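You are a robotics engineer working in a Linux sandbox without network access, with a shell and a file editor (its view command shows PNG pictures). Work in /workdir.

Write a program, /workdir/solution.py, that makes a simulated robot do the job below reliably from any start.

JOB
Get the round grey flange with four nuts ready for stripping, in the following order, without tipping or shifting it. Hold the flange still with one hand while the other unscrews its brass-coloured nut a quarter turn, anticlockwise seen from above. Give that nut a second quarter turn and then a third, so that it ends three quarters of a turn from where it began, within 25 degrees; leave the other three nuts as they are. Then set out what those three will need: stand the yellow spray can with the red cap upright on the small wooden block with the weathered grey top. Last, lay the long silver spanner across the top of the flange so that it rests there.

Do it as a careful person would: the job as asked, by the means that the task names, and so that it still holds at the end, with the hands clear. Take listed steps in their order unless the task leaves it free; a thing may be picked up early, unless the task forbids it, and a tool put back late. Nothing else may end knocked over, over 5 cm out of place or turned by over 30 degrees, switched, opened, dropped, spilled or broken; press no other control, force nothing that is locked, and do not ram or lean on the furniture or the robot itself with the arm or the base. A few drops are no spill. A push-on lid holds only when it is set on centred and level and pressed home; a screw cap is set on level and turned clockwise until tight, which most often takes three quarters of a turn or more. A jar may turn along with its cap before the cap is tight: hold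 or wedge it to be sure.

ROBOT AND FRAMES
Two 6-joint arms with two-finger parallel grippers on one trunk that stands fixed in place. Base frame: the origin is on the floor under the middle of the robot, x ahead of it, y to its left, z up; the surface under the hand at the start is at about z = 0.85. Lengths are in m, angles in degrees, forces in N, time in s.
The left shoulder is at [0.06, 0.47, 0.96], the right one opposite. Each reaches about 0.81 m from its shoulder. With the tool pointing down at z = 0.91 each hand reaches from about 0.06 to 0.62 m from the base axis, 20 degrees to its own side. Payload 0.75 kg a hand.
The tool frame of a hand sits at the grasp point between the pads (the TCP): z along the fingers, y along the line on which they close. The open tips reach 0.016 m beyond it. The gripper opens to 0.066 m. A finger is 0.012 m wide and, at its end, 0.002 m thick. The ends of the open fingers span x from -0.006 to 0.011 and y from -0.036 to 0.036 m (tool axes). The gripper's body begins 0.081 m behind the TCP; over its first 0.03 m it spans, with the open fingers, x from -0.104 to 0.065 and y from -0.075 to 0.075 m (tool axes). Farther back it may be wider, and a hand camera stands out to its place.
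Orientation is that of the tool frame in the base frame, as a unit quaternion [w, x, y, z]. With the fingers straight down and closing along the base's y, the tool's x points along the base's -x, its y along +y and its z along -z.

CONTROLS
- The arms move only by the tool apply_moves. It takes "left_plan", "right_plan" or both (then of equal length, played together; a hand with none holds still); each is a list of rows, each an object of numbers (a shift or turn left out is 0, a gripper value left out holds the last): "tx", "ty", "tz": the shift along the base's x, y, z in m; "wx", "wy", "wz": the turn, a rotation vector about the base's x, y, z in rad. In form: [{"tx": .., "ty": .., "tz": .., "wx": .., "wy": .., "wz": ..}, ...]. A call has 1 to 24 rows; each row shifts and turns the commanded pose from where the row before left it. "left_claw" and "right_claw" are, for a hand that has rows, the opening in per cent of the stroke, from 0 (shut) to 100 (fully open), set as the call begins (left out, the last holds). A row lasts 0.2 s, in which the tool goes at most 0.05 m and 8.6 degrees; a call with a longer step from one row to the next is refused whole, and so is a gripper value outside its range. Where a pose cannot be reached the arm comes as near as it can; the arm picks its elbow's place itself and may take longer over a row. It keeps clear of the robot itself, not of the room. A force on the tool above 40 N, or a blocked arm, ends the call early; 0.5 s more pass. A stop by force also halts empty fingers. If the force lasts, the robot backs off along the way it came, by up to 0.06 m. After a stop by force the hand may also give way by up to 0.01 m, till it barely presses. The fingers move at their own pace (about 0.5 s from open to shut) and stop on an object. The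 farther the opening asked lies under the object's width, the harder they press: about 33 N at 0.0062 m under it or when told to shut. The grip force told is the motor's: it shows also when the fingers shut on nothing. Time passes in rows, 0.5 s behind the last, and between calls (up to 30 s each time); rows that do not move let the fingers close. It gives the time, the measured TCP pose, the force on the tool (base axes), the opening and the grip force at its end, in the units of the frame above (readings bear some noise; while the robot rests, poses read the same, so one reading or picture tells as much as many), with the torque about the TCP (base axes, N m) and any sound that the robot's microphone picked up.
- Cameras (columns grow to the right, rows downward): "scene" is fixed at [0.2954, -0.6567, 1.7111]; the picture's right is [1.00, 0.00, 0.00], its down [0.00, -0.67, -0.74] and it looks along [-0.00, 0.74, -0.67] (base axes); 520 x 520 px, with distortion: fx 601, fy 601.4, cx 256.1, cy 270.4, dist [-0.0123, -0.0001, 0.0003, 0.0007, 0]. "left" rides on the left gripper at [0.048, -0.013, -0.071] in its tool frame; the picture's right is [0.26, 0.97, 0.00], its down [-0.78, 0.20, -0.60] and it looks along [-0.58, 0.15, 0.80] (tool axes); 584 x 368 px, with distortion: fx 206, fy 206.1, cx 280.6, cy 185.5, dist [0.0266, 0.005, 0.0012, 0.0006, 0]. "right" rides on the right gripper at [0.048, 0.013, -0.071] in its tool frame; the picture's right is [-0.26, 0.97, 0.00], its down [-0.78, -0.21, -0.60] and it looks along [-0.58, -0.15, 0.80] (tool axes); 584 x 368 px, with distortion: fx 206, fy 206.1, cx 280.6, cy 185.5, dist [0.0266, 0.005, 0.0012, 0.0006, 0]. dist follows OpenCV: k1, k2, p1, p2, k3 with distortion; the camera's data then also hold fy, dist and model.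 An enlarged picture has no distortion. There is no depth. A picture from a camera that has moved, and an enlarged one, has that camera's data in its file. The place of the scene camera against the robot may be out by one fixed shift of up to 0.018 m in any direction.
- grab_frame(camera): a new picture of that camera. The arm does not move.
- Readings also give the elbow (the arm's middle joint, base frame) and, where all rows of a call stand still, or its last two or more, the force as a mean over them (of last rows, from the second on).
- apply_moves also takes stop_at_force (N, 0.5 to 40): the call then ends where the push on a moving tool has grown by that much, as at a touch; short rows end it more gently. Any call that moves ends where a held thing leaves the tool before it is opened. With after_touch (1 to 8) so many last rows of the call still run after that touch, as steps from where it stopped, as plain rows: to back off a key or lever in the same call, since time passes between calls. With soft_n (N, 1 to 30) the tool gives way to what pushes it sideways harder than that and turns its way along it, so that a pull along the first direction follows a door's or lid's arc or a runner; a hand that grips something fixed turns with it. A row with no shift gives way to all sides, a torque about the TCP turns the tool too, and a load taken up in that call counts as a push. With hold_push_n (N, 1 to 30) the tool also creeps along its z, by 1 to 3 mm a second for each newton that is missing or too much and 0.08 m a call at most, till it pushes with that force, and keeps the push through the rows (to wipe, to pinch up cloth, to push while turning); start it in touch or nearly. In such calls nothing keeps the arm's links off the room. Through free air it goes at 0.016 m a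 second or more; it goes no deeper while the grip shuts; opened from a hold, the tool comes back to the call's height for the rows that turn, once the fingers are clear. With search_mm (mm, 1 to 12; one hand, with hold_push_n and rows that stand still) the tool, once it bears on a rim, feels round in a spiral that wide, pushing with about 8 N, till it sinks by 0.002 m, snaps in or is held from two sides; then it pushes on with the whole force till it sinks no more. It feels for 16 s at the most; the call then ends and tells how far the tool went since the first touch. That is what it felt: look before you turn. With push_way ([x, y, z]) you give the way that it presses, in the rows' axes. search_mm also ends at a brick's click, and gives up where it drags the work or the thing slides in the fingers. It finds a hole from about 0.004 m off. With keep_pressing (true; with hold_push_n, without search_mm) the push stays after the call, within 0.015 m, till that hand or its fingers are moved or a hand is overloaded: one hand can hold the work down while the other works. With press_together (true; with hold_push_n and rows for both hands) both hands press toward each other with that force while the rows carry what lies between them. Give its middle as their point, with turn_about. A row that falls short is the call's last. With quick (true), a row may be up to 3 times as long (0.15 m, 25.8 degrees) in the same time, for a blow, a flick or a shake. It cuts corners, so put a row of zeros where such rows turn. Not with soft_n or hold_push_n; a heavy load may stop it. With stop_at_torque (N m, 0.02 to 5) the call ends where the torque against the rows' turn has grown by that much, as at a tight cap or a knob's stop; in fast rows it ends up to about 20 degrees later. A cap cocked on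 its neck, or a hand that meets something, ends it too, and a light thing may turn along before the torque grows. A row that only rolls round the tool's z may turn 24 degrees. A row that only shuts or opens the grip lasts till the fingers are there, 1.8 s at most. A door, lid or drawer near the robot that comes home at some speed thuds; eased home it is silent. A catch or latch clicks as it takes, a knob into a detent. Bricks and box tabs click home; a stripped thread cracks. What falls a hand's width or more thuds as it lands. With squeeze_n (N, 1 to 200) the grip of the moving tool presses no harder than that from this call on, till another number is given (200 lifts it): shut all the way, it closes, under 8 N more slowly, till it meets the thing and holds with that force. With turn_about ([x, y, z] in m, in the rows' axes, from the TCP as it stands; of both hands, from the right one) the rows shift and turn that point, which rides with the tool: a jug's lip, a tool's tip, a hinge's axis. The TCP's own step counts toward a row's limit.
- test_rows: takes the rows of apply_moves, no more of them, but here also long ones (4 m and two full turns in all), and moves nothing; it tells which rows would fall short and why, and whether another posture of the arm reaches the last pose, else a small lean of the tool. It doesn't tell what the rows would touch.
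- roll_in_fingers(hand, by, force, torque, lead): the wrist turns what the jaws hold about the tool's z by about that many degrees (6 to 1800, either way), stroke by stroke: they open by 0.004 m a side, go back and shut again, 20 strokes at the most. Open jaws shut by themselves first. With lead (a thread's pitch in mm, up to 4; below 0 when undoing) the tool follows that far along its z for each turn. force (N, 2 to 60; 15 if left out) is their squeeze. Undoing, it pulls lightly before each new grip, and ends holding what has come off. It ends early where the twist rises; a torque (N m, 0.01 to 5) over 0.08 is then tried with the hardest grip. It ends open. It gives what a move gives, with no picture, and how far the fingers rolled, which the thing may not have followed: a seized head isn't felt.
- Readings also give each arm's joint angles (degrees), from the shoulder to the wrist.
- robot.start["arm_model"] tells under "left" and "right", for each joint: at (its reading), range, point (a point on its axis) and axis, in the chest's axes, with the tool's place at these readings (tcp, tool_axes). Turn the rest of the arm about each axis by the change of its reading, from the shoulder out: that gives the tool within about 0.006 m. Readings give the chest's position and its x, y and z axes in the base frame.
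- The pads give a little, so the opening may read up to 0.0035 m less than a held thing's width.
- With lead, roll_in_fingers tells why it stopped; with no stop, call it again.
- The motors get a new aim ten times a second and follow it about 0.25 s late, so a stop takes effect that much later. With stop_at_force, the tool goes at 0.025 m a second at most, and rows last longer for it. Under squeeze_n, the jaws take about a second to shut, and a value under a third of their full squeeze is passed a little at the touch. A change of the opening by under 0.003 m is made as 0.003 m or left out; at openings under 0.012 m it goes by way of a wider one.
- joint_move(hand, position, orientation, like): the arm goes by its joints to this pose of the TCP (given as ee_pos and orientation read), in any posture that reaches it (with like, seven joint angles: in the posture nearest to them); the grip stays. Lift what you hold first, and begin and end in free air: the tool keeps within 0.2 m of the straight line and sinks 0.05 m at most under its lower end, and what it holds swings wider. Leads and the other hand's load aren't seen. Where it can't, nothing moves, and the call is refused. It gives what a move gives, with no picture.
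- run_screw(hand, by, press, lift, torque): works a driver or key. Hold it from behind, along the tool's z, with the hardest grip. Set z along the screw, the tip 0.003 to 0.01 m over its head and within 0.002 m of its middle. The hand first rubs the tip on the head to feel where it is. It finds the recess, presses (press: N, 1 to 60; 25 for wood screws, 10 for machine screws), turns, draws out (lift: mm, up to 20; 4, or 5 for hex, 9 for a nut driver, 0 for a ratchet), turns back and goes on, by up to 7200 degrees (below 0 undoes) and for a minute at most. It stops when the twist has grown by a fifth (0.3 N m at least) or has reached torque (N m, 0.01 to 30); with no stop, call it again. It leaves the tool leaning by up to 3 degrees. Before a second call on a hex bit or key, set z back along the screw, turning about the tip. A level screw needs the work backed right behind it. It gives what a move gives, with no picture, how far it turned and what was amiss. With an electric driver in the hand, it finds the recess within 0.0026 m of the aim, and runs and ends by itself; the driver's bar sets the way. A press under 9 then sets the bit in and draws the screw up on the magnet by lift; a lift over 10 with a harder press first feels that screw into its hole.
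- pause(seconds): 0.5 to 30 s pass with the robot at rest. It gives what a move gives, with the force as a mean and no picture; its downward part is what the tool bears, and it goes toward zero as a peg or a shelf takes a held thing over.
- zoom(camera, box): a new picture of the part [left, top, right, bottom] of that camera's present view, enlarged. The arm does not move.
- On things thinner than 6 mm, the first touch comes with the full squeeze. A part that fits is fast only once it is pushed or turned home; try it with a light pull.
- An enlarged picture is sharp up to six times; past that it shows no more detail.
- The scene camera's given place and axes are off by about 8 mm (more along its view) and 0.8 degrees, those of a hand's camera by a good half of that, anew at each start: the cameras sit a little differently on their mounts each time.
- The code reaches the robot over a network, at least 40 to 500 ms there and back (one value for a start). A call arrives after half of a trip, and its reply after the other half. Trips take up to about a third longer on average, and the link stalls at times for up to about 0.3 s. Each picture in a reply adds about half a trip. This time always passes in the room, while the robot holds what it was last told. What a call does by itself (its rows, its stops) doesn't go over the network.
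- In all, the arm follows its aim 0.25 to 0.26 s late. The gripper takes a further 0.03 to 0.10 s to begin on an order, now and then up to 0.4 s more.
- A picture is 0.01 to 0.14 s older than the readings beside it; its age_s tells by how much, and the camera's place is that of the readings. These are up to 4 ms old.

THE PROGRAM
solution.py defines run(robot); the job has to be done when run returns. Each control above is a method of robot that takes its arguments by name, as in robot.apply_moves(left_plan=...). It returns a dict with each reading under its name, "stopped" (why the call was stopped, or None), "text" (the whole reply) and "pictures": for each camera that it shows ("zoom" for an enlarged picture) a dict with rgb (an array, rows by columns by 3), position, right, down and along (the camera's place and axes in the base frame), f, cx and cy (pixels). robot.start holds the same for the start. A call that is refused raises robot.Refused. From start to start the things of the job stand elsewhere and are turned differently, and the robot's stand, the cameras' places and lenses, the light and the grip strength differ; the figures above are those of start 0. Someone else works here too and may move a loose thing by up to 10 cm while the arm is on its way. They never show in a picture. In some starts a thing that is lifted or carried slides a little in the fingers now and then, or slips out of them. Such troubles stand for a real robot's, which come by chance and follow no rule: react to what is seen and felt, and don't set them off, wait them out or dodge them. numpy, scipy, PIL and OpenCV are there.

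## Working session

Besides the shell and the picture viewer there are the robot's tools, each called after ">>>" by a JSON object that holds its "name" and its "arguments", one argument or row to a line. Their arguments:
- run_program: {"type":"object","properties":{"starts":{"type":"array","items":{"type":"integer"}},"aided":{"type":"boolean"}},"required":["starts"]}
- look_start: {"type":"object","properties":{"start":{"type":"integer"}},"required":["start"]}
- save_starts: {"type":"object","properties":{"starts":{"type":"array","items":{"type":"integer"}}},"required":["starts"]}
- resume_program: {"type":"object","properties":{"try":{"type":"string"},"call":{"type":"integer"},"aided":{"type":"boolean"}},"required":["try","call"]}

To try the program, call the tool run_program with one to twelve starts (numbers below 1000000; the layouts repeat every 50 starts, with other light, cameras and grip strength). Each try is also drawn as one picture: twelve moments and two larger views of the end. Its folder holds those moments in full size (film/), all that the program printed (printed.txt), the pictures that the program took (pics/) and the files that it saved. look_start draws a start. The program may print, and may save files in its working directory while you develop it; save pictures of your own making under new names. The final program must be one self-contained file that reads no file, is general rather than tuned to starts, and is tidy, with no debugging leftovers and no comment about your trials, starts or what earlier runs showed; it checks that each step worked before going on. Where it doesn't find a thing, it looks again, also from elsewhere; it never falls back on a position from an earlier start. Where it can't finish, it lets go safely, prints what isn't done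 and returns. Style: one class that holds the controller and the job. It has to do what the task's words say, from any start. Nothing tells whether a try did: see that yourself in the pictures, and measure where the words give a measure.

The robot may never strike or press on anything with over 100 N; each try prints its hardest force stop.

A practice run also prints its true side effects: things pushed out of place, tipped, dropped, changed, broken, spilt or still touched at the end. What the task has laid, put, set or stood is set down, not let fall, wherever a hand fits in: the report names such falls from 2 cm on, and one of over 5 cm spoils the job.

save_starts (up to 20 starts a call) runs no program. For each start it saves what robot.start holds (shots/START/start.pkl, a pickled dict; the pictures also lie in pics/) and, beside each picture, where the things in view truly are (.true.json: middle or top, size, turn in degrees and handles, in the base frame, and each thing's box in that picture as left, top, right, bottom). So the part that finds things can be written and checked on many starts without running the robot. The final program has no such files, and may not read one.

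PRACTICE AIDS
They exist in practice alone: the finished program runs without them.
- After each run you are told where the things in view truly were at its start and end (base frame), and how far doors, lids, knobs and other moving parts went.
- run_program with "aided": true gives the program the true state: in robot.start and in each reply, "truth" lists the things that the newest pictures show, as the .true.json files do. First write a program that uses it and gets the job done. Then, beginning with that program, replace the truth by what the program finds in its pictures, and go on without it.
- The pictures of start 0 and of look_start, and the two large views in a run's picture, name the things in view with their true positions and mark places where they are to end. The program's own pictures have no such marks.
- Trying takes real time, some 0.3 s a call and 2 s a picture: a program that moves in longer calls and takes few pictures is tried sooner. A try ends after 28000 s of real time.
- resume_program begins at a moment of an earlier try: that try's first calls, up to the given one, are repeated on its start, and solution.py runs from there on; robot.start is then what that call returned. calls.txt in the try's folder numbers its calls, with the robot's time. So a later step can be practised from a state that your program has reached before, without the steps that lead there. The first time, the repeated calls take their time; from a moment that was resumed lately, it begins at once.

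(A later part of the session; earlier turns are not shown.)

```bash
cd /workdir; cat > dev/layouts.py <<'E'
import pickle, json, numpy as np, os, glob
def truth(i):
    T={}
    for c in ('left','right','scene'):
        for t in json.load(open(f'/workdir/shots/{i}/pics/000_{c}.true.json'))['things']:
            T[t['name']]=t
    return T
def start(i): return pickle.load(open(f'/workdir/shots/{i}/start.pkl','rb'))
IDS=sorted(int(os.path.basename(p)) for p in glob.glob('/workdir/shots/*'))
if __name__=='__main__':
  SL=np.array([.06,.47]);SR=np.array([.06,-.47])
  for i in IDS:
    T=truth(i); g=lambda n:np.array(T[n]['centre'][:2]) if n in T else np.full(2,np.nan)
    f,n,c,b,s=[g(k) for k in ['bolted pipe flange','brass flange nut','rust remover','weathered block','bench spanner']]
    N=np.linalg.norm
    u=(f-SR)/N(f-SR); v=np.array([-u[1],u[0]])
    print(f"{i:2d} f{f} DR {N(f-SR):.3f} DL {N(f-SL):.3f} nut L {N(n-SL):.3f} R {N(n-SR):.3f} nut(u,v) {(n-f)@u:6.3f} {(n-f)@v:6.3f}| can r {N(c-SR):.2f} lat {(c-SR)@v:6.3f} | blk R {N(b-SR):.2f} L {N(b-SL):.2f} lat {(b-SR)@v:6.3f} df {N(b-f):.2f} dc {N(b-c):.2f}| sp L {N(s-SL):.2f} df {N(s-f):.2f}| nail {g('outer nail')} {T['bolted pipe flange']['foot_top_z']}")
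E
python3 dev/layouts.py; python3 -c "
import sys; sys.path.insert(0,'dev')
from layouts import *
names={}
for i in IDS:
    for n,t in truth(i).items(): names.setdefault(n,[]).append((i,t['centre'],t.get('size')))
for n,l in names.items(): print(n,len(l),l[0])
"
```

```text
 0 f[0.567 0.163] DR 0.811 DL 0.593 nut L 0.630 R 0.857 nut(u,v)  0.045 -0.031| can r 0.39 lat  0.016 | blk R 0.56 L 0.57 lat  0.042 df 0.25 dc 0.17| sp L 0.38 df 0.21| nail [ 0.54 -0.03] [0.85, 0.884]
 1 f[0.533 0.185] DR 0.808 DL 0.552 nut L 0.565 R 0.861 nut(u,v)  0.054 -0.006| can r 0.44 lat -0.150 | blk R 0.47 L 0.58 lat  0.049 df 0.34 dc 0.21| sp L 0.30 df 0.32| nail [ 0.54 -0.03] [0.85, 0.884]
 2 f[0.49  0.148] DR 0.753 DL 0.537 nut L 0.572 R 0.795 nut(u,v)  0.041 -0.035| can r 0.32 lat -0.130 | blk R 0.48 L 0.55 lat  0.080 df 0.29 dc 0.27| sp L 0.25 df 0.31| nail [ 0.54 -0.03] [0.85, 0.884]
 3 f[0.458 0.18 ] DR 0.762 DL 0.492 nut L 0.546 R 0.759 nut(u,v) -0.005 -0.053| can r 0.33 lat -0.134 | blk R 0.55 L 0.60 lat -0.055 df 0.22 dc 0.26| sp L 0.26 df 0.30| nail [nan nan] [0.85, 0.884]
 4 f[0.499 0.142] DR 0.753 DL 0.548 nut L 0.564 R 0.700 nut(u,v) -0.053 -0.012| can r 0.40 lat -0.212 | blk R 0.43 L 0.60 lat  0.054 df 0.33 dc 0.28| sp L 0.27 df 0.33| nail [ 0.54 -0.03] [0.85, 0.884]
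 5 f[0.514 0.183] DR 0.795 DL 0.537 nut L 0.590 R 0.811 nut(u,v)  0.014 -0.052| can r 0.34 lat -0.117 | blk R 0.48 L 0.56 lat  0.062 df 0.33 dc 0.24| sp L 0.27 df 0.38| nail [0.54 0.02] [0.85, 0.884]
 6 f[0.546 0.139] DR 0.779 DL 0.588 nut L 0.569 R 0.729 nut(u,v) -0.051  0.017| can r 0.41 lat -0.084 | blk R 0.62 L 0.51 lat  0.087 df 0.19 dc 0.27| sp L 0.25 df 0.35| nail [ 0.54 -0.03] [0.85, 0.884]
 7 f[0.553 0.119] DR 0.768 DL 0.605 nut L 0.599 R 0.715 nut(u,v) -0.054  0.005| can r 0.43 lat -0.129 | blk R 0.51 L 0.65 lat -0.014 df 0.26 dc 0.15| sp L 0.28 df 0.34| nail [ 0.54 -0.03] [0.85, 0.884]
 8 f[0.499 0.189] DR 0.792 DL 0.521 nut L 0.558 R 0.834 nut(u,v)  0.041 -0.035| can r 0.37 lat -0.104 | blk R 0.51 L 0.59 lat -0.009 df 0.28 dc 0.19| sp L 0.29 df 0.30| nail [0.54 0.02] [0.85, 0.884]
 9 f[0.386 0.037] DR 0.603 DL 0.542 nut L 0.490 R 0.608 nut(u,v)  0.003  0.054| can r 0.36 lat -0.115 | blk R 0.45 L 0.65 lat -0.045 df 0.17 dc 0.13| sp L 0.35 df 0.24| nail [ 0.54 -0.03] [0.85, 0.884]
10 f[0.548 0.163] DR 0.799 DL 0.577 nut L 0.598 R 0.751 nut(u,v) -0.049 -0.024| can r 0.43 lat -0.172 | blk R 0.56 L 0.58 lat  0.025 df 0.24 dc 0.26| sp L 0.23 df 0.35| nail [ 0.54 -0.03] [0.85, 0.884]
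11 f[0.54  0.247] DR 0.863 DL 0.529 nut L 0.537 R 0.917 nut(u,v)  0.054  0.004| can r 0.42 lat -0.130 | blk R 0.57 L 0.52 lat  0.049 df 0.30 dc 0.25| sp L 0.32 df 0.21| nail [nan nan] [0.85, 0.884]
12 f[0.472 0.181] DR 0.770 DL 0.503 nut L 0.499 R 0.824 nut(u,v)  0.054  0.005| can r 0.38 lat -0.056 | blk R 0.57 L 0.49 lat  0.065 df 0.22 dc 0.22| sp L 0.29 df 0.27| nail [nan nan] [0.85, 0.884]
13 f[0.535 0.148] DR 0.779 DL 0.574 nut L 0.537 R 0.816 nut(u,v)  0.036  0.040| can r 0.34 lat -0.182 | blk R 0.50 L 0.55 lat  0.082 df 0.30 dc 0.34| sp L 0.25 df 0.33| nail [ 0.54 -0.03] [0.85, 0.884]
14 f[0.587 0.143] DR 0.808 DL 0.620 nut L 0.598 R 0.757 nut(u,v) -0.051  0.017| can r 0.34 lat -0.007 | blk R 0.50 L 0.54 lat  0.127 df 0.35 dc 0.20| sp L 0.31 df 0.34| nail [ 0.54 -0.03] [0.85, 0.884]
15 f[0.578 0.026] DR 0.717 DL 0.682 nut L 0.631 R 0.697 nut(u,v) -0.022  0.050| can r 0.35 lat -0.154 | blk R 0.43 L 0.65 lat  0.066 df 0.30 dc 0.25| sp L 0.41 df 0.28| nail [ 0.59 -0.18] [0.85, 0.884]
16 f[0.562 0.113] DR 0.769 DL 0.616 nut L 0.567 R 0.786 nut(u,v)  0.015  0.051| can r 0.47 lat -0.145 | blk R 0.36 L 0.75 lat -0.048 df 0.41 dc 0.13| sp L 0.35 df 0.28| nail [ 0.59 -0.08] [0.85, 0.884]
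17 f[0.555 0.09 ] DR 0.747 DL 0.624 nut L 0.641 R 0.698 nut(u,v) -0.050 -0.019| can r 0.34 lat -0.126 | blk R 0.53 L 0.59 lat  0.063 df 0.23 dc 0.28| sp L 0.36 df 0.29| nail [ 0.59 -0.08] [0.85, 0.884]
18 f[0.356 0.203] DR 0.735 DL 0.399 nut L 0.360 R 0.715 nut(u,v) -0.022  0.049| can r 0.39 lat -0.191 | blk R 0.57 L 0.57 lat -0.105 df 0.20 dc 0.24| sp L 0.30 df 0.29| nail [nan nan] [0.85, 0.884]
19 f[0.513 0.204] DR 0.812 DL 0.525 nut L 0.537 R 0.866 nut(u,v)  0.054 -0.006| can r 0.44 lat -0.191 | blk R 0.38 L 0.69 lat -0.041 df 0.44 dc 0.15| sp L 0.34 df 0.20| nail [ 0.54 -0.03] [0.85, 0.884]
20 f[0.501 0.177] DR 0.783 DL 0.529 nut L 0.582 R 0.776 nut(u,v) -0.009 -0.053| can r 0.39 lat -0.159 | blk R 0.54 L 0.64 lat -0.068 df 0.26 dc 0.20| sp L 0.35 df 0.20| nail [ 0.59 -0.08] [0.85, 0.884]
21 f[0.508 0.176] DR 0.786 DL 0.536 nut L 0.528 R 0.839 nut(u,v)  0.052  0.012| can r 0.40 lat -0.204 | blk R 0.40 L 0.68 lat -0.038 df 0.39 dc 0.18| sp L 0.29 df 0.29| nail [ 0.59 -0.03] [0.85, 0.884]
22 f[0.465 0.145] DR 0.736 DL 0.519 nut L 0.515 R 0.684 nut(u,v) -0.052  0.012| can r 0.34 lat -0.067 | blk R 0.47 L 0.71 lat -0.112 df 0.30 dc 0.13| sp L 0.30 df 0.23| nail [ 0.54 -0.03] [0.85, 0.884]
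23 f[0.558 0.23 ] DR 0.859 DL 0.553 nut L 0.503 R 0.871 nut(u,v)  0.010  0.053| can r 0.32 lat -0.063 | blk R 0.61 L 0.52 lat  0.055 df 0.26 dc 0.31| sp L 0.37 df 0.25| nail [nan nan] [0.85, 0.884]
24 f[0.404 0.142] DR 0.702 DL 0.475 nut L 0.455 R 0.755 nut(u,v)  0.053  0.010| can r 0.34 lat -0.205 | blk R 0.45 L 0.58 lat  0.013 df 0.25 dc 0.28| sp L 0.25 df 0.23| nail [ 0.54 -0.03] [0.85, 0.884]
25 f[0.496 0.142] DR 0.751 DL 0.546 nut L 0.599 R 0.759 nut(u,v)  0.006 -0.053| can r 0.51 lat -0.108 | blk R 0.45 L 0.57 lat  0.073 df 0.32 dc 0.19| sp L 0.39 df 0.18| nail [ 0.54 -0.03] [0.85, 0.884]
26 f[0.558 0.193] DR 0.829 DL 0.570 nut L 0.622 R 0.820 nut(u,v) -0.011 -0.053| can r 0.37 lat -0.092 | blk R 0.62 L 0.52 lat  0.061 df 0.22 dc 0.30| sp L 0.31 df 0.26| nail [0.59 0.02] [0.85, 0.884]
27 f[0.463 0.129] DR 0.722 DL 0.528 nut L 0.582 R 0.710 nut(u,v) -0.014 -0.053| can r 0.45 lat -0.067 | blk R 0.49 L 0.54 lat  0.076 df 0.25 dc 0.15| sp L 0.29 df 0.31| nail [ 0.54 -0.03] [0.85, 0.884]
28 f[0.535 0.136] DR 0.770 DL 0.581 nut L 0.559 R 0.817 nut(u,v)  0.047  0.026| can r 0.34 lat -0.193 | blk R 0.54 L 0.56 lat  0.054 df 0.24 dc 0.35| sp L 0.30 df 0.33| nail [ 0.59 -0.08] [0.85, 0.884]
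29 f[0.56  0.141] DR 0.790 DL 0.599 nut L 0.621 R 0.742 nut(u,v) -0.048 -0.025| can r 0.33 lat -0.150 | blk R 0.41 L 0.65 lat  0.029 df 0.38 dc 0.21| sp L 0.31 df 0.29| nail [ 0.54 -0.03] [0.85, 0.884]
30 f[0.569 0.101] DR 0.765 DL 0.629 nut L 0.588 R 0.796 nut(u,v)  0.030  0.045| can r 0.39 lat -0.163 | blk R 0.49 L 0.57 lat  0.101 df 0.31 dc 0.29| sp L 0.32 df 0.35| nail [ 0.59 -0.08] [0.85, 0.884]
31 f[0.327 0.114] DR 0.642 DL 0.445 nut L 0.399 R 0.689 nut(u,v)  0.047  0.028| can r 0.35 lat -0.132 | blk R 0.50 L 0.60 lat -0.086 df 0.17 dc 0.17| sp L 0.26 df 0.31| nail [nan nan] [0.85, 0.884]
32 f[0.573 0.121] DR 0.783 DL 0.620 nut L 0.641 R 0.835 nut(u,v)  0.052 -0.013| can r 0.34 lat -0.072 | blk R 0.53 L 0.53 lat  0.131 df 0.30 dc 0.27| sp L 0.35 df 0.28| nail [ 0.54 -0.03] [0.85, 0.884]
33 f[0.422 0.135] DR 0.705 DL 0.493 nut L 0.483 R 0.657 nut(u,v) -0.049  0.023| can r 0.34 lat -0.122 | blk R 0.51 L 0.66 lat -0.104 df 0.23 dc 0.18| sp L 0.27 df 0.22| nail [ 0.59 -0.08] [0.85, 0.884]
34 f[0.486 0.212] DR 0.804 DL 0.498 nut L 0.502 R 0.858 nut(u,v)  0.054 -0.001| can r 0.34 lat -0.177 | blk R 0.47 L 0.63 lat -0.042 df 0.34 dc 0.23| sp L 0.39 df 0.16| nail [ 0.54 -0.03] [0.85, 0.884]
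bolted pipe flange 35 (0, [0.567, 0.163, 0.867], [0.15, 0.15, 0.034])
brass flange nut 35 (0, [0.619, 0.179, 0.896], None)
rust remover 35 (0, [0.29, -0.157, 0.967], [0.06, 0.06, 0.235])
weathered block 35 (0, [0.377, -0.007, 0.87], [0.15, 0.07, 0.04])
bench spanner 35 (0, [0.397, 0.29, 0.853], [0.268, 0.039, 0.007])
black flange nut 34 (0, [0.515, 0.147, 0.891], None)
impact wrench socket 12 (0, [0.568, -0.622, 1.087], None)
zinc flange nut 35 (0, [0.551, 0.215, 0.891], None)
first brass screw 14 (0, [0.54, -0.35, 0.931], None)
trigger 12 (0, [0.641, -0.624, 1.029], None)
rusty flange nut 35 (0, [0.583, 0.111, 0.891], None)
outer nail 29 (0, [0.54, -0.03, 0.93], None)
nut collar 34 (0, [0.583, 0.111, 0.885], None)
second brass screw 19 (0, [0.54, -0.27, 0.931], None)
cordless riveter 3 (0, [0.65, -0.515, 1.012], [0.253, 0.072, 0.195])
inner nail 23 (1, [0.54, -0.1, 0.93], None)
bracket with rivet 15 (1, [0.53, 0.39, 0.885], [0.14, 0.08, 0.07])
pine trial beam 21 (1, [0.54, -0.19, 0.885], [0.42, 0.09, 0.07])
black screw 17 (2, [0.54, -0.19, 0.902], None)
impact driver chuck 5 (8, [0.606, -0.682, 1.087], None)
impact wrench 1 (23, [0.666, -0.575, 1.019], [0.152, 0.074, 0.21])
```

```bash
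cd /workdir; cat > dev/base.py <<'E'
import numpy as np, cv2, pickle, time
from scipy.spatial.transform import Rotation as Rot
from PIL import Image
np.set_printoptions(precision=4, suppress=True, linewidth=200)
def qR(q): return Rot.from_quat([q[1],q[2],q[3],q[0]]).as_matrix()
def Rq(R):
    x,y,z,w=Rot.from_matrix(R).as_quat(); return [float(w),float(x),float(y),float(z)]
def pose_R(az,pitch,roll=0.):
    """az: heading (deg), pitch: 90 = straight down, 0 = level"""
    R=np.diag([-1.,1,-1])
    return Rot.from_euler('z',az,degrees=True).as_matrix()@Rot.from_euler('y',pitch-90,degrees=True).as_matrix()@R@Rot.from_euler('z',roll,degrees=True).as_matrix()
def project(pic,P):
    P=np.asarray(P,float); d=P-pic['position']
    x=d@pic['right'];y=d@pic['down'];z=d@pic['along']
    x=x/z;y=y/z
    k=pic.get('dist')
    if k is not None:
        r2=x*x+y*y; g=1+k[0]*r2+k[1]*r2*r2+k[4]*r2**3
        x,y=x*g+2*k[2]*x*y+k[3]*(r2+2*x*x), y*g+k[2]*(r2+2*y*y)+2*k[3]*x*y
    return np.stack([pic['f']*x+pic['cx'],pic.get('fy',pic['f'])*y+pic['cy']],-1)
class B:
    def __init__(s,robot):
        s.r=robot; s.last=robot.start; s.log=[]
        s.cmd={h:(np.array(s.last[h+'_ee_pos']),qR(s.last[h+'_orientation'])) for h in('left','right')}
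        s.cams=dict(robot.start['pictures']); s.n=0
    def pose(s,h): return np.array(s.last[h+'_ee_pos']),qR(s.last[h+'_orientation'])
    def show(s,h,tag=''):
        p,R=s.pose(h); c,C=s.cmd[h]
        print(tag,'t',s.last['t'],h,'p',p,'err',(p-c)*1000,'rot',Rot.from_matrix(R@C.T).as_rotvec(degrees=True).round(1),'F',s.last[h+'_force'],'M',s.last[h+'_moment'],'gap',s.last[h+'_finger_gap'],s.last[h+'_gripper_force'],'q',s.last[h+'_joint angles'],'stop',s.last['stopped'])
    def rows(s,h,p,R,step=.04,ang=8):
        c,C=s.cmd[h]; d=np.asarray(p)-c; w=Rot.from_matrix(R@C.T).as_rotvec()
        n=int(max(1,np.ceil(np.linalg.norm(d)/step),np.ceil(np.degrees(np.linalg.norm(w))/ang)))
        return [dict(zip(('tx','ty','tz','wx','wy','wz'),map(float,np.r_[d,w]/n))) for _ in range(n)]
    def go(s,h,p,R,step=.04,ang=8,**kw):
        rows=s.rows(h,p,R,step,ang)
        for i in range(0,len(rows),24):
            s.last=s.r.apply_moves(**{h+'_plan':rows[i:i+24]},**kw)
        s.cmd[h]=(np.asarray(p,float),R); return s.last
    def grip(s,h,pc,**kw):
        s.last=s.r.apply_moves(**{h+'_plan':[{'tx':0}],h+'_claw':pc},**kw); return s.last
    def save(s,name,pic):
        pic=dict(pic); pic['state']={k:v for k,v in s.last.items() if k not in('pictures','text')}
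        pickle.dump(pic,open(name+'.pkl','wb'))
    def grab(s,cam,name=None):
        s.last=s.r.grab_frame(camera=cam); pic=s.last['pictures'][cam]; s.cams[cam]=pic
        if name: s.save(name,pic)
        return pic
    def zoom(s,cam,box,name=None):
        r=s.r.zoom(camera=cam,box=[int(b) for b in box]); pic=r['pictures']['zoom']
        if name: s.save(name,pic)
        return pic
    def zoom_at(s,cam,P,rad,name=None):
        c=s.cams[cam]; u=project(c,P); h=rad*c['f']/np.linalg.norm(np.asarray(P)-c['position'])
        H,W=c['rgb'].shape[:2]
        return s.zoom(cam,[max(0,u[0]-h),max(0,u[1]-h),min(W,u[0]+h),min(H,u[1]+h)],name)
    def truth(s,name):
        for t in s.r.start['truth']['things'] if isinstance(s.r.start['truth'],dict) else s.r.start['truth']:
            if t['name']==name: return t
E
cat > dev/e1.py <<'E'
def run(robot):
    s=B(robot)
    print(type(robot.start['truth']), str(robot.start['truth'])[:300])
    T=lambda n:np.array(s.truth(n)['centre'])
    f=T('bolted pipe flange')
    z=s.zoom_at('scene',f,.1,'flange'); print({k:(v.shape if k=='rgb' else v) for k,v in z.items()})
    s.zoom_at('scene',T('rust remover'),.14,'can')
    s.zoom_at('scene',T('bench spanner'),.15,'spanner')
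    s.zoom_at('scene',T('weathered block'),.1,'block')
    cam=s.cams['scene']['position']
    P=np.array([.42,.2,1.05])
    r=s.go('left',P,pose_R(0,90)); s.show('left','a'); print(r['text']); print(r.keys(), r['pictures'].keys())
    for i in range(3):
        s.go('left',P,pose_R(0,90)); s.show('left','still')
    v=(P-cam); az=np.degrees(np.arctan2(v[1],v[0])); el=np.degrees(np.arcsin(-v[2]/np.linalg.norm(v)))
    print('az el',az,el)
    # side view: tool y along the view
    for k,roll in enumerate((0,-90)):
        R=pose_R(az,el+90 if False else 90,roll)
        s.go('left',P,pose_R(0,90,roll)); s.show('left','roll')
        s.grab('scene'); s.zoom_at('scene',P+[0,0,.09],.16,f'hand{k}')
    s.go('left',P,pose_R(-30,90)); s.show('left','b')
    s.go('left',f+[-.02,.01,.13],pose_R(-30,80)); s.show('left','c')
    s.grab('left','left_over')
    z=s.zoom_at('left',f+[0,0,.02],.1,'left_flange');print({k:(v.shape if k=='rgb' else v) for k,v in z.items()})
    s.zoom_at('left',T('brass flange nut'),.035,'left_nut')
    s.grip('left',0); s.show('left','shut'); s.grab('left','left_shut')
    print(s.last['truth'])
E
cat dev/base.py dev/e1.py > solution.py
```

```text
(no output)
```

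>>> {"name": "run_program", "arguments": {
  "starts": [6],
  "aided": true
}}

```text
start 6: the program ran to its end; ended at 14 s after 21 calls; force stops 0; side effects: none; picture: runs/003_start6/film.png
truly, at the start (base frame, m): bolted pipe flange middle [0.546, 0.139, 0.867], turned 78.0 degrees; brass flange nut middle [0.501, 0.11, 0.896], turned to 1080.0 degrees (shut 0.0, open 1440.0); rust remover middle [0.376, -0.209, 0.967], turned -173.0 degrees; weathered block middle [0.372, 0.061, 0.87], turned 99.0 degrees; bench spanner middle [0.238, 0.301, 0.853], turned -80.0 degrees; nut collar middle [0.501, 0.11, 0.89], slid to 0.0053 (shut -0.001, open 0.009); rusty flange nut middle [0.517, 0.184, 0.891], turned to -0.0 degrees (shut 0.0, open 1440.0); impact wrench socket middle [0.568, -0.622, 1.087], turned to 0.0 degrees (shut 0.0, open 360.0); nut collar middle [0.517, 0.184, 0.885], slid to -0.0 (shut -0.001, open 0.009); first brass screw middle [0.54, -0.35, 0.931], slid to 0.0 (shut 0.0, open 0.029); trigger middle [0.641, -0.516, 1.029], slid to -0.0 (shut 0.0, open 0.008); zinc flange nut middle [0.575, 0.094, 0.891], turned to -0.0 degrees (shut 0.0, open 1440.0); black flange nut middle [0.591, 0.168, 0.891], turned to -0.0 degrees (shut 0.0, open 1440.0); nut collar middle [0.575, 0.094, 0.885], slid to -0.0 (shut -0.001, open 0.009); outer nail middle [0.54, -0.03, 0.93], slid to 0.0 (shut 0.0, open 0.03); nut collar middle [0.591, 0.168, 0.885], slid to -0.0 (shut -0.001, open 0.009)
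truly, at the end (base frame, m): bolted pipe flange middle [0.546, 0.139, 0.867], turned 78.0 degrees; brass flange nut middle [0.501, 0.11, 0.896], turned to 1080.0 degrees (shut 0.0, open 1440.0); rust remover middle [0.376, -0.209, 0.967], turned -173.0 degrees; weathered block middle [0.372, 0.061, 0.87], turned 99.0 degrees; bench spanner middle [0.238, 0.301, 0.853], turned -80.0 degrees; rusty flange nut middle [0.517, 0.184, 0.891], turned to -0.0 degrees (shut 0.0, open 1440.0); nut collar middle [0.501, 0.11, 0.89], slid to 0.0053 (shut -0.001, open 0.009); nut collar middle [0.517, 0.184, 0.885], slid to -0.0 (shut -0.001, open 0.009); black flange nut middle [0.591, 0.168, 0.891], turned to -0.0 degrees (shut 0.0, open 1440.0); zinc flange nut middle [0.575, 0.094, 0.891], turned to -0.0 degrees (shut 0.0, open 1440.0); nut collar middle [0.591, 0.168, 0.885], slid to -0.0 (shut -0.001, open 0.009); nut collar middle [0.575, 0.094, 0.885], slid to -0.0 (shut -0.001, open 0.009); outer nail middle [0.54, -0.03, 0.93], slid to 0.0 (shut 0.0, open 0.03); spare purple battery pack middle [0.74, 0.13, 0.882], turned 100.0 degrees; charge check button middle [0.731, 0.067, 0.87], slid to -0.0 (shut 0.0, open 0.003); inner nail middle [0.54, -0.1, 0.93], slid to 0.0 (shut 0.0, open 0.03)
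truly, parts that move: brass flange nut turns from 0 (shut) to 1440 (open) degrees: 1080 at the start, 1080 to 1080 on the way, 1080 at the end; nut collar slides from -1 (shut) to 9 (open) mm: 5.3 at the start, -0 to 5.3 on the way, -0 at the end; rusty flange nut turns from 0 (shut) to 1440 (open) degrees: -0 at the start, -0 to -0 on the way, -0 at the end; impact wrench socket turns from 0 (shut) to 360 (open) degrees: 0 at the start, 0 to 0 on the way, 0 at the end; first brass screw slides from 0 (shut) to 29 (open) mm: 0 at the start, 0 to 0 on the way, 0 at the end; trigger slides from 0 (shut) to 8 (open) mm: -0 at the start, -0 to -0 on the way, -0 at the end; zinc flange nut turns from 0 (shut) to 1440 (open) degrees: -0 at the start, -0 to -0 on the way, -0 at the end; black flange nut turns from 0 (shut) to 1440 (open) degrees: -0 at the start, -0 to -0 on the way, -0 at the end
z': [0.85, 0.884]}, {'name': 'brass flange nut', 'centre': [0.501, 0.11, 0.896], 'handles': [[0.501, 0.11, 0.896]], 'moves': 'turns', 'axis': [0.0, 0.0, 1.0], 'pivot': [0.501, 0.11, 0.895], 'now': 1080.0, 'shut_open': [0.0, 1440.0]}, {'name': 'rust remover', 'centre': [0.376, -0.209, 0.967], 'size': [0.06, 0.06, 0.235], 'yaw': -173.0, 'tilt': 0, 'foot_top_z': [0.85, 1.085]}, {'name': 'weathered block', 'centre': [0.372, 0.061, 0.87], 'size': [0.15, 0.07, 0.04], 'yaw': 99.0, 'tilt': 0, 'foot_top_z': [0.85, 0.89]}, {'name': 'bench spanner', 'centre': [0.238, 0.301, 0.853], 'size': [0.268, 0.039, 0.007], 'yaw': -80.0, 'tilt': 0, 'foot_top_z': [0.85, 0.857]}, {'name': 'rusty flange nut', 'centre': [0.517, 0.184, 0.891], 'handles': [[0.517, 0.184, 0.891]], 'moves': 'turns', 'axis': [0.0, 0.0, 1.0], 'pivot': [0.517, 0.184, 0.89], 'now': -0.0, 'shut_open': [0.0, 1440.0]}, {'name': 'nut collar',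 'centre': [0.501, 0.11, 0.89], 'moves': 'slides', 'axis': [0.0, 0.0, 1.0], 'now': 0.0053, 'shut_open': [-0.001, 0.009]}, {'name': 'nut collar', 'centre': [0.517, 0.184, 0.885], 'moves': 'slides', 'axis': [0.0, 0.0, 1.0], 'now': -0.0, 'shut_open': [-0.001, 0.009]}, {'name': 'black flange nut', 'centre': [0.591, 0.168, 0.891], 'handles': [[0.591, 0.168, 0.891]], 'moves': 'turns', 'axis': [0.0, 0.0, 1.0], 'pivot': [0.591, 0.168, 0.89], 'now': -0.0, 'shut_open': [0.0, 1440.0]}, {'name': 'zinc flange nut', 'centre': [0.575, 0.094, 0.891], 'handles': [[0.575, 0.094, 0.891]], 'moves': 'turns', 'axis': [0.0, 0.0, 1.0], 'pivot': [0.575, 0.094, 0.89], 'now': -0.0, 'shut_open': [0.0, 1440.0]}, {'name': 'nut collar', 'centre': [0.591, 0.168, 0.885], 'moves': 'slides', 'axis': [0.0, 0.0, 1.0], 'now': -0.0, 'shut_open': [-0.001, 0.009]}, {'name': 'nut collar', 'centre': [0.575, 0.094, 0.885], 'moves': 'slides', 'axis': [0.0, 0.0, 1.0], 'now': -0.0, 'shut_open': [-0.001, 0.009]}, {'name': 'outer nail', 'centre': [0.54, -0.03, 0.93], 'moves': 'slides', 'axis': [0.0, 0.0, -1.0], 'now': 0.0, 'shut_open': [0.0, 0.03]}, {'name': 'spare purple battery pack', 'centre': [0.74, 0.13, 0.882], 'size': [0.116, 0.078, 0.064], 'yaw': 100.0, 'tilt': 180, 'foot_top_z': [0.85, 0.914]}, {'name': 'charge check button', 'centre': [0.731, 0.067, 0.87], 'handles': [[0.732, 0.063, 0.87]], 'moves': 'slides', 'axis': [-0.17, 0.98, 0.0], 'now': -0.0, 'shut_open': [0.0, 0.003]}, {'name': 'inner nail', 'centre': [0.54, -0.1, 0.93], 'moves': 'slides', 'axis': [0.0, 0.0, -1.0], 'now': 0.0, 'shut_open': [0.0, 0.03]}]
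```

```bash
cd /workdir; ls runs/003_start6 runs/003_start6/*/; cat runs/003_start6/calls.txt | cut -c1-200; cut -c1-700 runs/003_start6/printed.txt | head -50
```

```text
runs/003_start6:
block.pkl
calls.txt
can.pkl
film
film.png
flange.pkl
hand0.pkl
hand1.pkl
left_flange.pkl
left_nut.pkl
left_over.pkl
left_shut.pkl
pics
printed.txt
solution.py
spanner.pkl

runs/003_start6/film/:
00_0s.png
01_0s.png
02_5s.png
03_5s.png
04_5s.png
05_8s.png
06_8s.png
07_13s.png
08_13s.png
09_13s.png
10_14s.png
11_14s.png

runs/003_start6/pics/:
000_left.json
000_left.png
000_right.json
000_right.png
000_scene.json
000_scene.png
001_zoom.json
001_zoom.png
002_zoom.json
002_zoom.png
003_zoom.json
003_zoom.png
004_zoom.json
004_zoom.png
010_scene.json
010_scene.png
011_zoom.json
011_zoom.png
013_scene.json
013_scene.png
014_zoom.json
014_zoom.png
018_left.json
018_left.png
019_zoom.json
019_zoom.png
020_zoom.json
020_zoom.png
022_left.json
022_left.png
1 0.1 s zoom
2 0.1 s zoom
3 0.2 s zoom
4 0.3 s zoom
5 1.7 s apply_moves
6 2.4 s apply_moves
7 3.2 s apply_moves
8 3.9 s apply_moves
9 4.7 s apply_moves
10 4.7 s grab_frame
11 4.8 s zoom
12 7.8 s apply_moves
13 7.8 s grab_frame
14 7.9 s zoom
15 11.5 s apply_moves
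16 12.9 s apply_moves
17 12.9 s grab_frame
18 13.0 s zoom
19 13.1 s zoom
20 14.2 s apply_moves
21 14.3 s grab_frame
<class 'list'> [{'name': 'bolted pipe flange', 'centre': [0.546, 0.139, 0.867], 'size': [0.15, 0.15, 0.034], 'yaw': 78.0, 'tilt': 0, 'foot_top_z': [0.85, 0.884]}, {'name': 'brass flange nut', 'centre': [0.501, 0.11, 0.896], 'handles': [[0.501, 0.11, 0.896]], 'moves': 'turns', 'axis': [0.0, 0.0, 1.0], 'pivot': [0.5
{'position': array([ 0.3627, -0.5793,  1.7999]), 'right': array([0.9973, 0.074 , 0.    ]), 'down': array([ 0.0578, -0.779 , -0.6244]), 'along': array([-0.0462,  0.6227, -0.7811]), 'f': 3097.1, 'cx': -361.9, 'cy': 172.4, 'age_s': 0.08, 'rgb': (520, 520, 3)}
a t 1.7 left p [0.4151 0.2031 1.0518] err [-4.9  3.1  1.8] rot [0.2 0.6 0.2] F [-14.5, 11.5, -8.1] M [0.27, 0.33, 0.07] gap 0.0661 0.0 q [36.9, 17.5, 0.0, 68.0, 0.2, 95.1, 37.0] stop None
t: 1.7
left_ee_pos: [0.4151, 0.2031, 1.0518]
left_orientation: [-0.005, -0.002, 1.0, 0.002]
left_force: [-14.5, 11.5, -8.1]
left_moment: [0.27, 0.33, 0.07]
left_finger_gap: 0.0661
left_gripper_force: 0.0
left_joint angles: [36.9, 17.5, 0.0, 68.0, 0.2, 95.1, 37.0]
left_elbow: [0.178, 0.3819, 1.228]
right_ee_pos: [0.3006, -0.4704, 1.1584]
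right_orientation: [-0.003, 0.001, 1.0, -0.001]
right_force: [-0.6, 0.9, -0.9]
right_moment: [0.0, -0.25, 0.01]
right_finger_gap: 0.0661
right_gripper_force: 0.2
right_joint angles: [0.0, -19.2, 0.0, 90.7, -0.1, 108.9, 0.2]
right_elbow: [0.0168, -0.4701, 1.263]
left joints allow a turn about the tool's z of: [210.0, -130.0]
chest position: [-0.0, 0.0002, 0.9599]
chest axes: [[1.0, 0.0, 0.0], [0.0, 1.0, 0.0], [0.0, 0.0, 1.0]]
dict_keys(['stopped', 'text', 't', 'left_ee_pos', 'left_orientation', 'left_force', 'left_moment', 'left_finger_gap', 'left_gripper_force', 'left_joint angles', 'left_elbow', 'right_ee_pos', 'right_orientation', 'right_force', 'right_moment', 'right_finger_gap', 'right_gripper_force', 'right_joint angles', 'right_elbow', "left joints allow a turn about the tool's z of", 'chest position', 'chest axes', 'truth', 'pictures']) dict_keys([])
still t 2.4 left p [0.4162 0.2031 1.0518] err [-3.8  3.1  1.8] rot [0.2 0.5 0.2] F [-16.2, 12.3, -7.0] M [0.26, 0.33, 0.01] gap 0.0661 0.0 q [36.8, 17.7, 0.0, 67.8, 0.2, 95.1, 36.9] stop None
still t 3.2 left p [0.4174 0.2025 1.0516] err [-2.6  2.5  1.6] rot [0.  0.2 0.2] F [-9.7, 6.2, -2.5] M [0.31, 0.29, 0.06] gap 0.0661 0.1 q [36.7, 17.7, 0.0, 67.7, 0.2, 94.8, 36.9] stop None
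still t 3.9 left p [0.4176 0.2025 1.0516] err [-2.4  2.5  1.6] rot [0.  0.2 0.2] F [-7.9, 5.5, -1.1] M [0.32, 0.29, 0.04] gap 0.0661 0.1 q [36.7, 17.7, 0.0, 67.7, 0.2, 94.7, 36.9] stop None
az el 85.79475053763535 43.82141223674878
roll t 4.7 left p [0.4178 0.2024 1.0516] err [-2.2  2.4  1.6] rot [-0.1  0.2  0.2] F [-7.4, 5.1, -1.6] M [0.33, 0.26, 0.06] gap 0.0661 0.1 q [36.7, 17.7, 0.0, 67.7, 0.2, 94.7, 36.9] stop None
roll t 7.8 left p [0.418  0.2031 1.0507] err [-2.   3.1  0.7] rot [ 1.3 -0.  -0.3] F [-17.2, 13.5, -10.5] M [-0.35, -0.25, -0.05] gap 0.0661 0.1 q [37.1, 18.2, 0.0, 67.2, -1.0, 95.4, 126.7] stop None
b t 11.5 left p [0.4187 0.2005 1.0471] err [-1.3  0.5 -2.9] rot [-0.3  0.7  0.3] F [4.6, -4.9, 4.8] M [0.22, 0.26, 0.02] gap 0.0661 0.0 q [36.6, 18.3, 0.0, 67.7, 0.6, 94.4, 7.0] stop None
c t 12.9 left p [0.5197 0.1524 0.9935] err [-6.3  3.4 -3.5] rot [-0.2  1.4  0.2] F [-22.2, 16.0, -7.0] M [0.16, 0.4, 0.03] gap 0.0661 0.1 q [34.6, 37.3, 0.0, 47.3, 0.1, 86.5, 4.8] stop None
{'position': array([0.4631, 0.1701, 1.0566]), 'right': array([ 0.2611,  0.9638, -0.0539]), 'down': array([ 0.6889, -0.147 ,  0.7098]), 'along': array([ 0.6762, -0.2225, -0.7024]), 'f': 362.0, 'cx': 291.3, 'cy': 299.4, 'age_s': 0.047, 'rgb': (372, 584, 3)}
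shut t 14.2 left p [0.5223 0.1517 0.9941] err [-3.7  2.7 -2.9] rot [-0.4  0.9  0.2] F [-9.6, 6.4, -0.7] M [0.34, 0.33, 0.02] gap 0.0 22.8 q [34.5, 37.4, 0.0, 47.1, 0.0, 86.0, 4.8] stop None
[{'name': 'bolted pipe flange', 'centre': [0.546, 0.139, 0.867], 'size': [0.15, 0.15, 0.034], 'yaw': 78.0, 'tilt': 0, 'foot_top_z': [0.85, 0.884]}, {'name': 'brass flange nut', 'centre': [0.501, 0.11, 0.896], 'handles': [[0.501, 0.11, 0.896]], 'moves': 'turns', 'axis': [0.0, 0.0, 1.0], 'pivot': [0.501, 0.11, 0.895], 'now': 1080.0, 'shut_open': [0.0, 1440.0]}, {'name': 'rust remover', 'centre': [0.376, -0.209, 0.967], 'size': [0.06, 0.06, 0.235], 'yaw': -173.0, 'tilt': 0, 'foot_top_z': [0.85, 1.085]}, {'name': 'weathered block', 'centre': [0.372, 0.061, 0.87], 'size': [0.15, 0.07, 0.04], 'yaw': 99.0, 'tilt': 0, 'foot_top_z': [0.85, 0.89]}, {'name': 'bench spanner', 'centre': [0.238, 0.301, 0.
```

View /workdir/runs/003_start6/film.png

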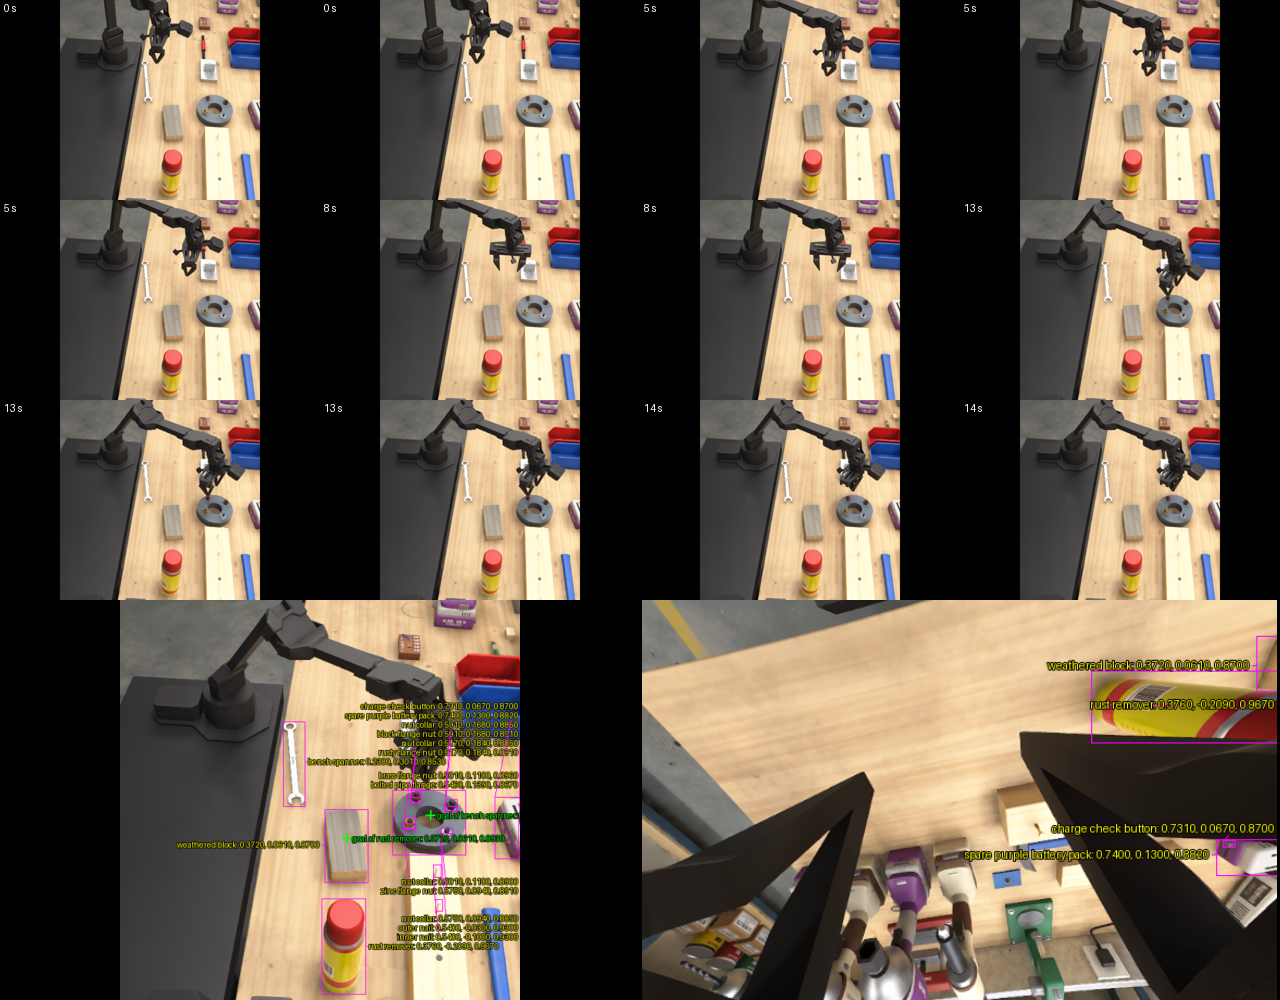

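```bash
cd /workdir; cat > dev/mont.py <<'E'
import sys, pickle, numpy as np
from PIL import Image, ImageDraw
def load(f):
    if f.endswith('.pkl'): return Image.fromarray(pickle.load(open(f,'rb'))['rgb'])
    return Image.open(f).convert('RGB')
def mont(ims,out,cols=3,labels=None,scale=1):
    ims=[Image.fromarray(i) if isinstance(i,np.ndarray) else i for i in ims]
    if scale!=1: ims=[i.resize((int(i.width*scale),int(i.height*scale)),Image.LANCZOS) for i in ims]
    w=max(i.width for i in ims);h=max(i.height for i in ims); rows=-(-len(ims)//cols)
    M=Image.new('RGB',(w*min(cols,len(ims)),h*rows))
    for k,i in enumerate(ims):
        M.paste(i,((k%cols)*w,(k//cols)*h))
        if labels:
            d=ImageDraw.Draw(M); d.rectangle([(k%cols)*w,(k//cols)*h,(k%cols)*w+6*len(str(labels[k]))+6,(k//cols)*h+13],fill=(0,0,0)); d.text(((k%cols)*w+3,(k//cols)*h+1),str(labels[k]),fill=(255,255,0))
    M.save(out)
if __name__=='__main__':
    out,cols,scale=sys.argv[1],int(sys.argv[2]),float(sys.argv[3]); fs=sys.argv[4:]
    mont([load(f) for f in fs],out,cols,['/'.join(f.split('/')[-3:]).replace('runs/','').replace('pics/','') for f in fs],scale)
E
R=runs/003_start6; python3 dev/mont.py dev/m.png 3 1 $R/{flange,can,spanner,block,hand0,hand1}.pkl; python3 dev/mont.py dev/m2.png 2 1 $R/{left_over,left_flange,left_nut,left_shut}.pkl
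```

```text
(no output)
```

View /workdir/dev/m.png

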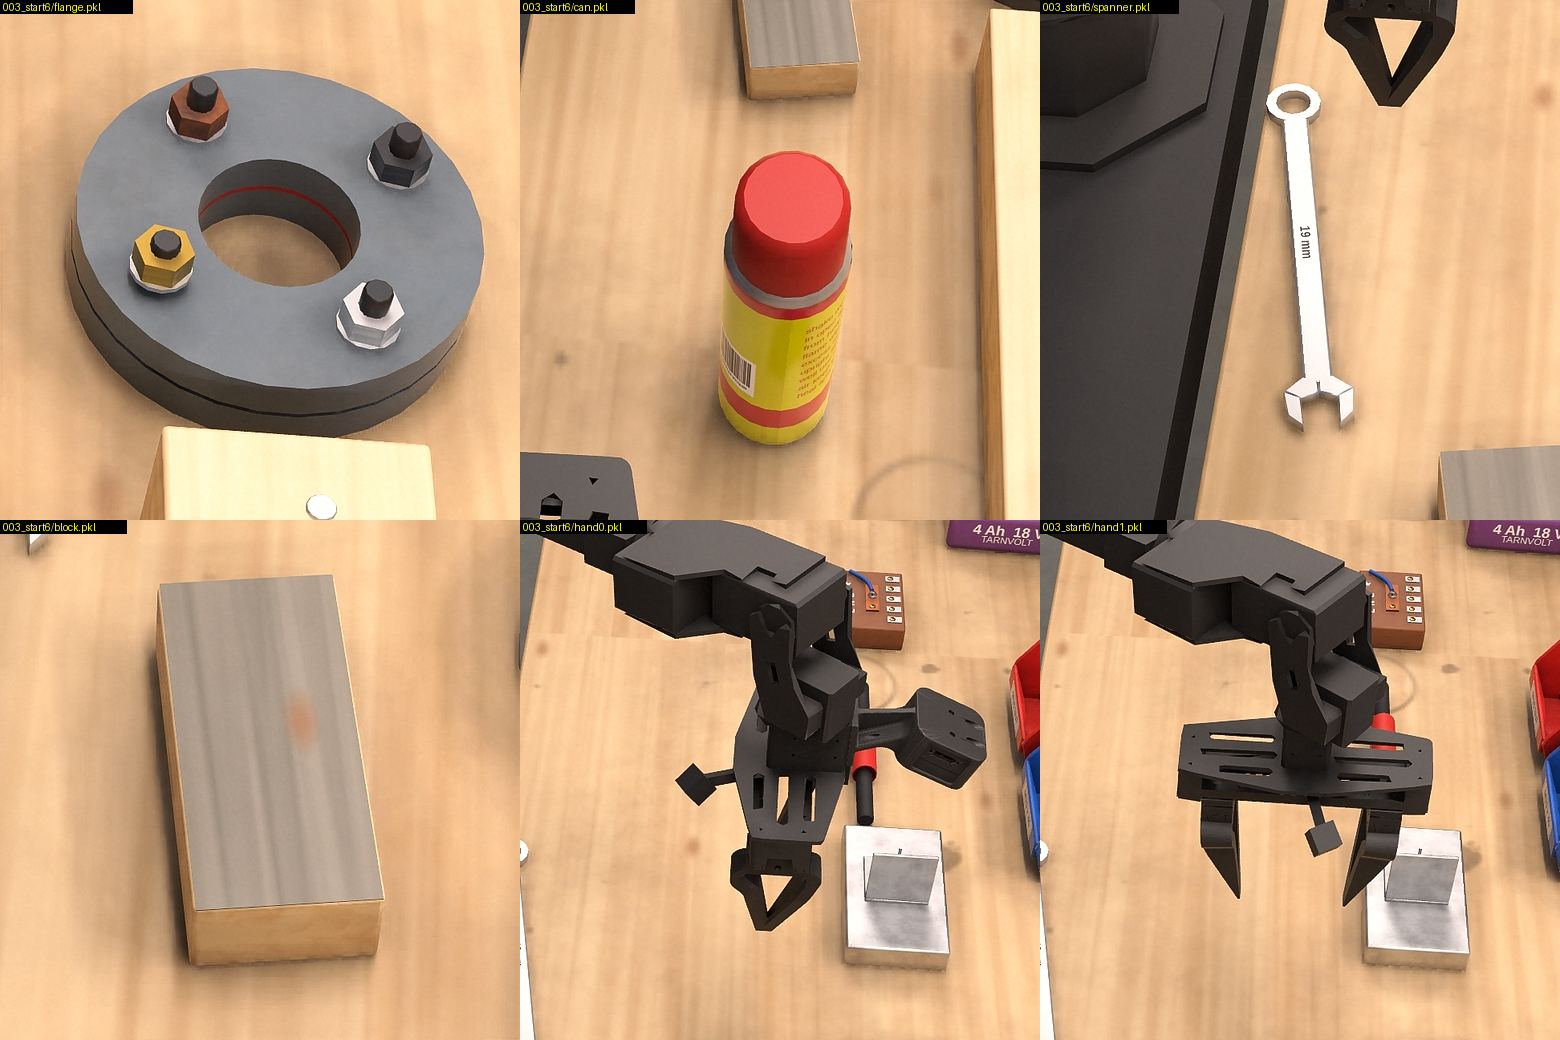

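View /workdir/dev/m2.png

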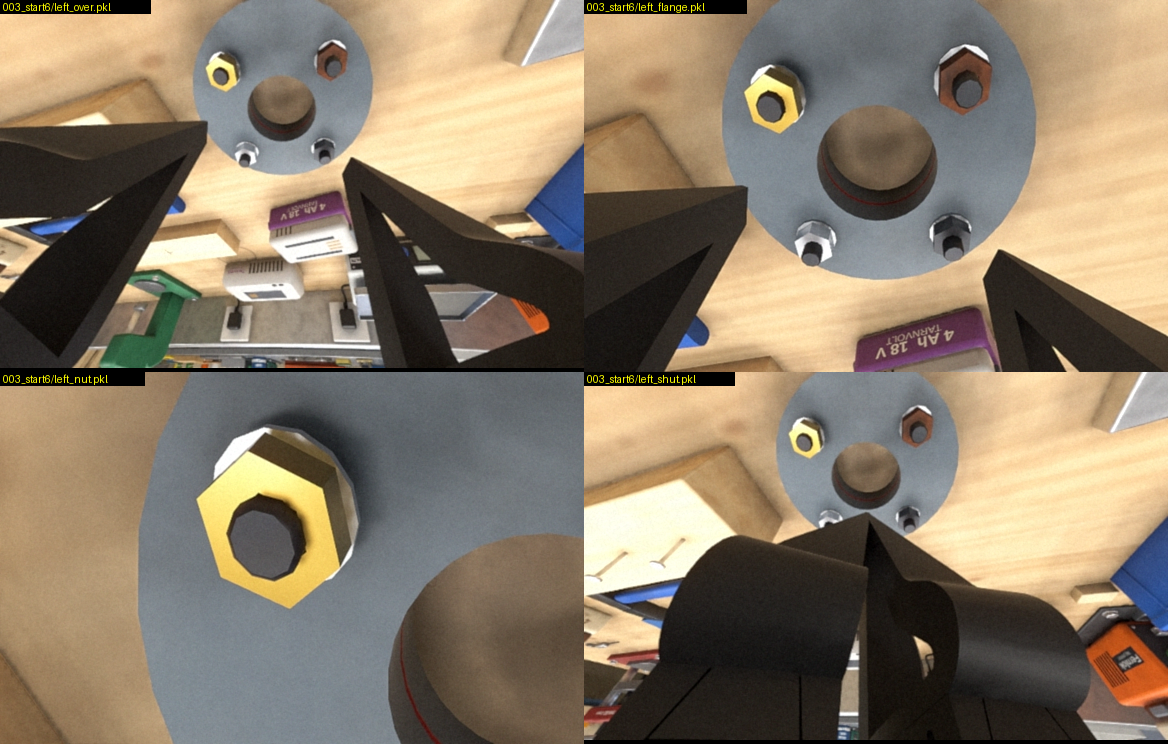

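```bash
cd /workdir; cat >> dev/base.py <<'E'
SH={'left':np.array([.06,.47,.96]),'right':np.array([.06,-.47,.96])}
def polar(h,az,r,z): return np.array([SH[h][0]+r*np.cos(np.radians(az)),SH[h][1]+r*np.sin(np.radians(az)),z])
def to_polar(h,p):
    d=np.asarray(p)-SH[h]; return np.degrees(np.arctan2(d[1],d[0])),np.hypot(d[0],d[1])
E
cat > dev/e2.py <<'E'
def run(robot):
    s=B(robot)
    T=lambda n:np.array(s.truth(n)['centre'])
    f=T('bolted pipe flange'); az,D=to_polar('right',f); h='right'
    print(az,D)
    a0,r0=to_polar(h,s.pose(h)[0])
    s.go(h,polar(h,a0,.4,1.25),pose_R(a0,50)); s.show(h,'up')
    s.go(h,polar(h,az,.45,1.25),pose_R(az,40)); s.show(h,'swing')
    s.go(h,polar(h,az,.68,1.05),pose_R(az,30)); s.show(h,'out')
    s.grab(h,'r0')
    r=D-.068-.0145
    for pitch in (15,20,25,30,35):
      for rr in (r-.01,r,r+.01):
        print(pitch,rr,robot.test_rows(right_plan=s.rows(h,polar(h,az,rr,.892),pose_R(az,pitch),1,90))['text'][:300])
    s.grip(h,0)
    s.go(h,polar(h,az,r,.95),pose_R(az,22),step=.02); s.show(h,'hover')
    s.grab(h,'r1')
    s.go(h,polar(h,az,r,.92),pose_R(az,22),step=.01); s.show(h,'low')
    s.grab(h,'r2'); s.grab('scene'); s.zoom_at('scene',polar(h,az,r-.05,.92),.17,'s2')
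    for z in (.91,.905,.9,.895,.89,.885,.88,.875,.87,.865):
        s.go(h,polar(h,az,r,z),pose_R(az,22),step=.005); s.show(h,'z%.3f'%z)
    s.grab(h,'r3'); s.grab('scene'); s.zoom_at('scene',polar(h,az,r-.05,.92),.17,'s3');s.zoom_at('scene',polar(h,az,r,.89),.06,'s4')
    for i in range(3):
        s.last=robot.pause(seconds=4); s.show(h,'pause')
    print([t for t in s.last['truth'] if 'pipe' in t['name']])
    s.go(h,polar(h,az,r,.95),pose_R(az,22),step=.01); s.show(h,'hover')
E
cat dev/base.py dev/e2.py > solution.py
```

```text
(no output)
```

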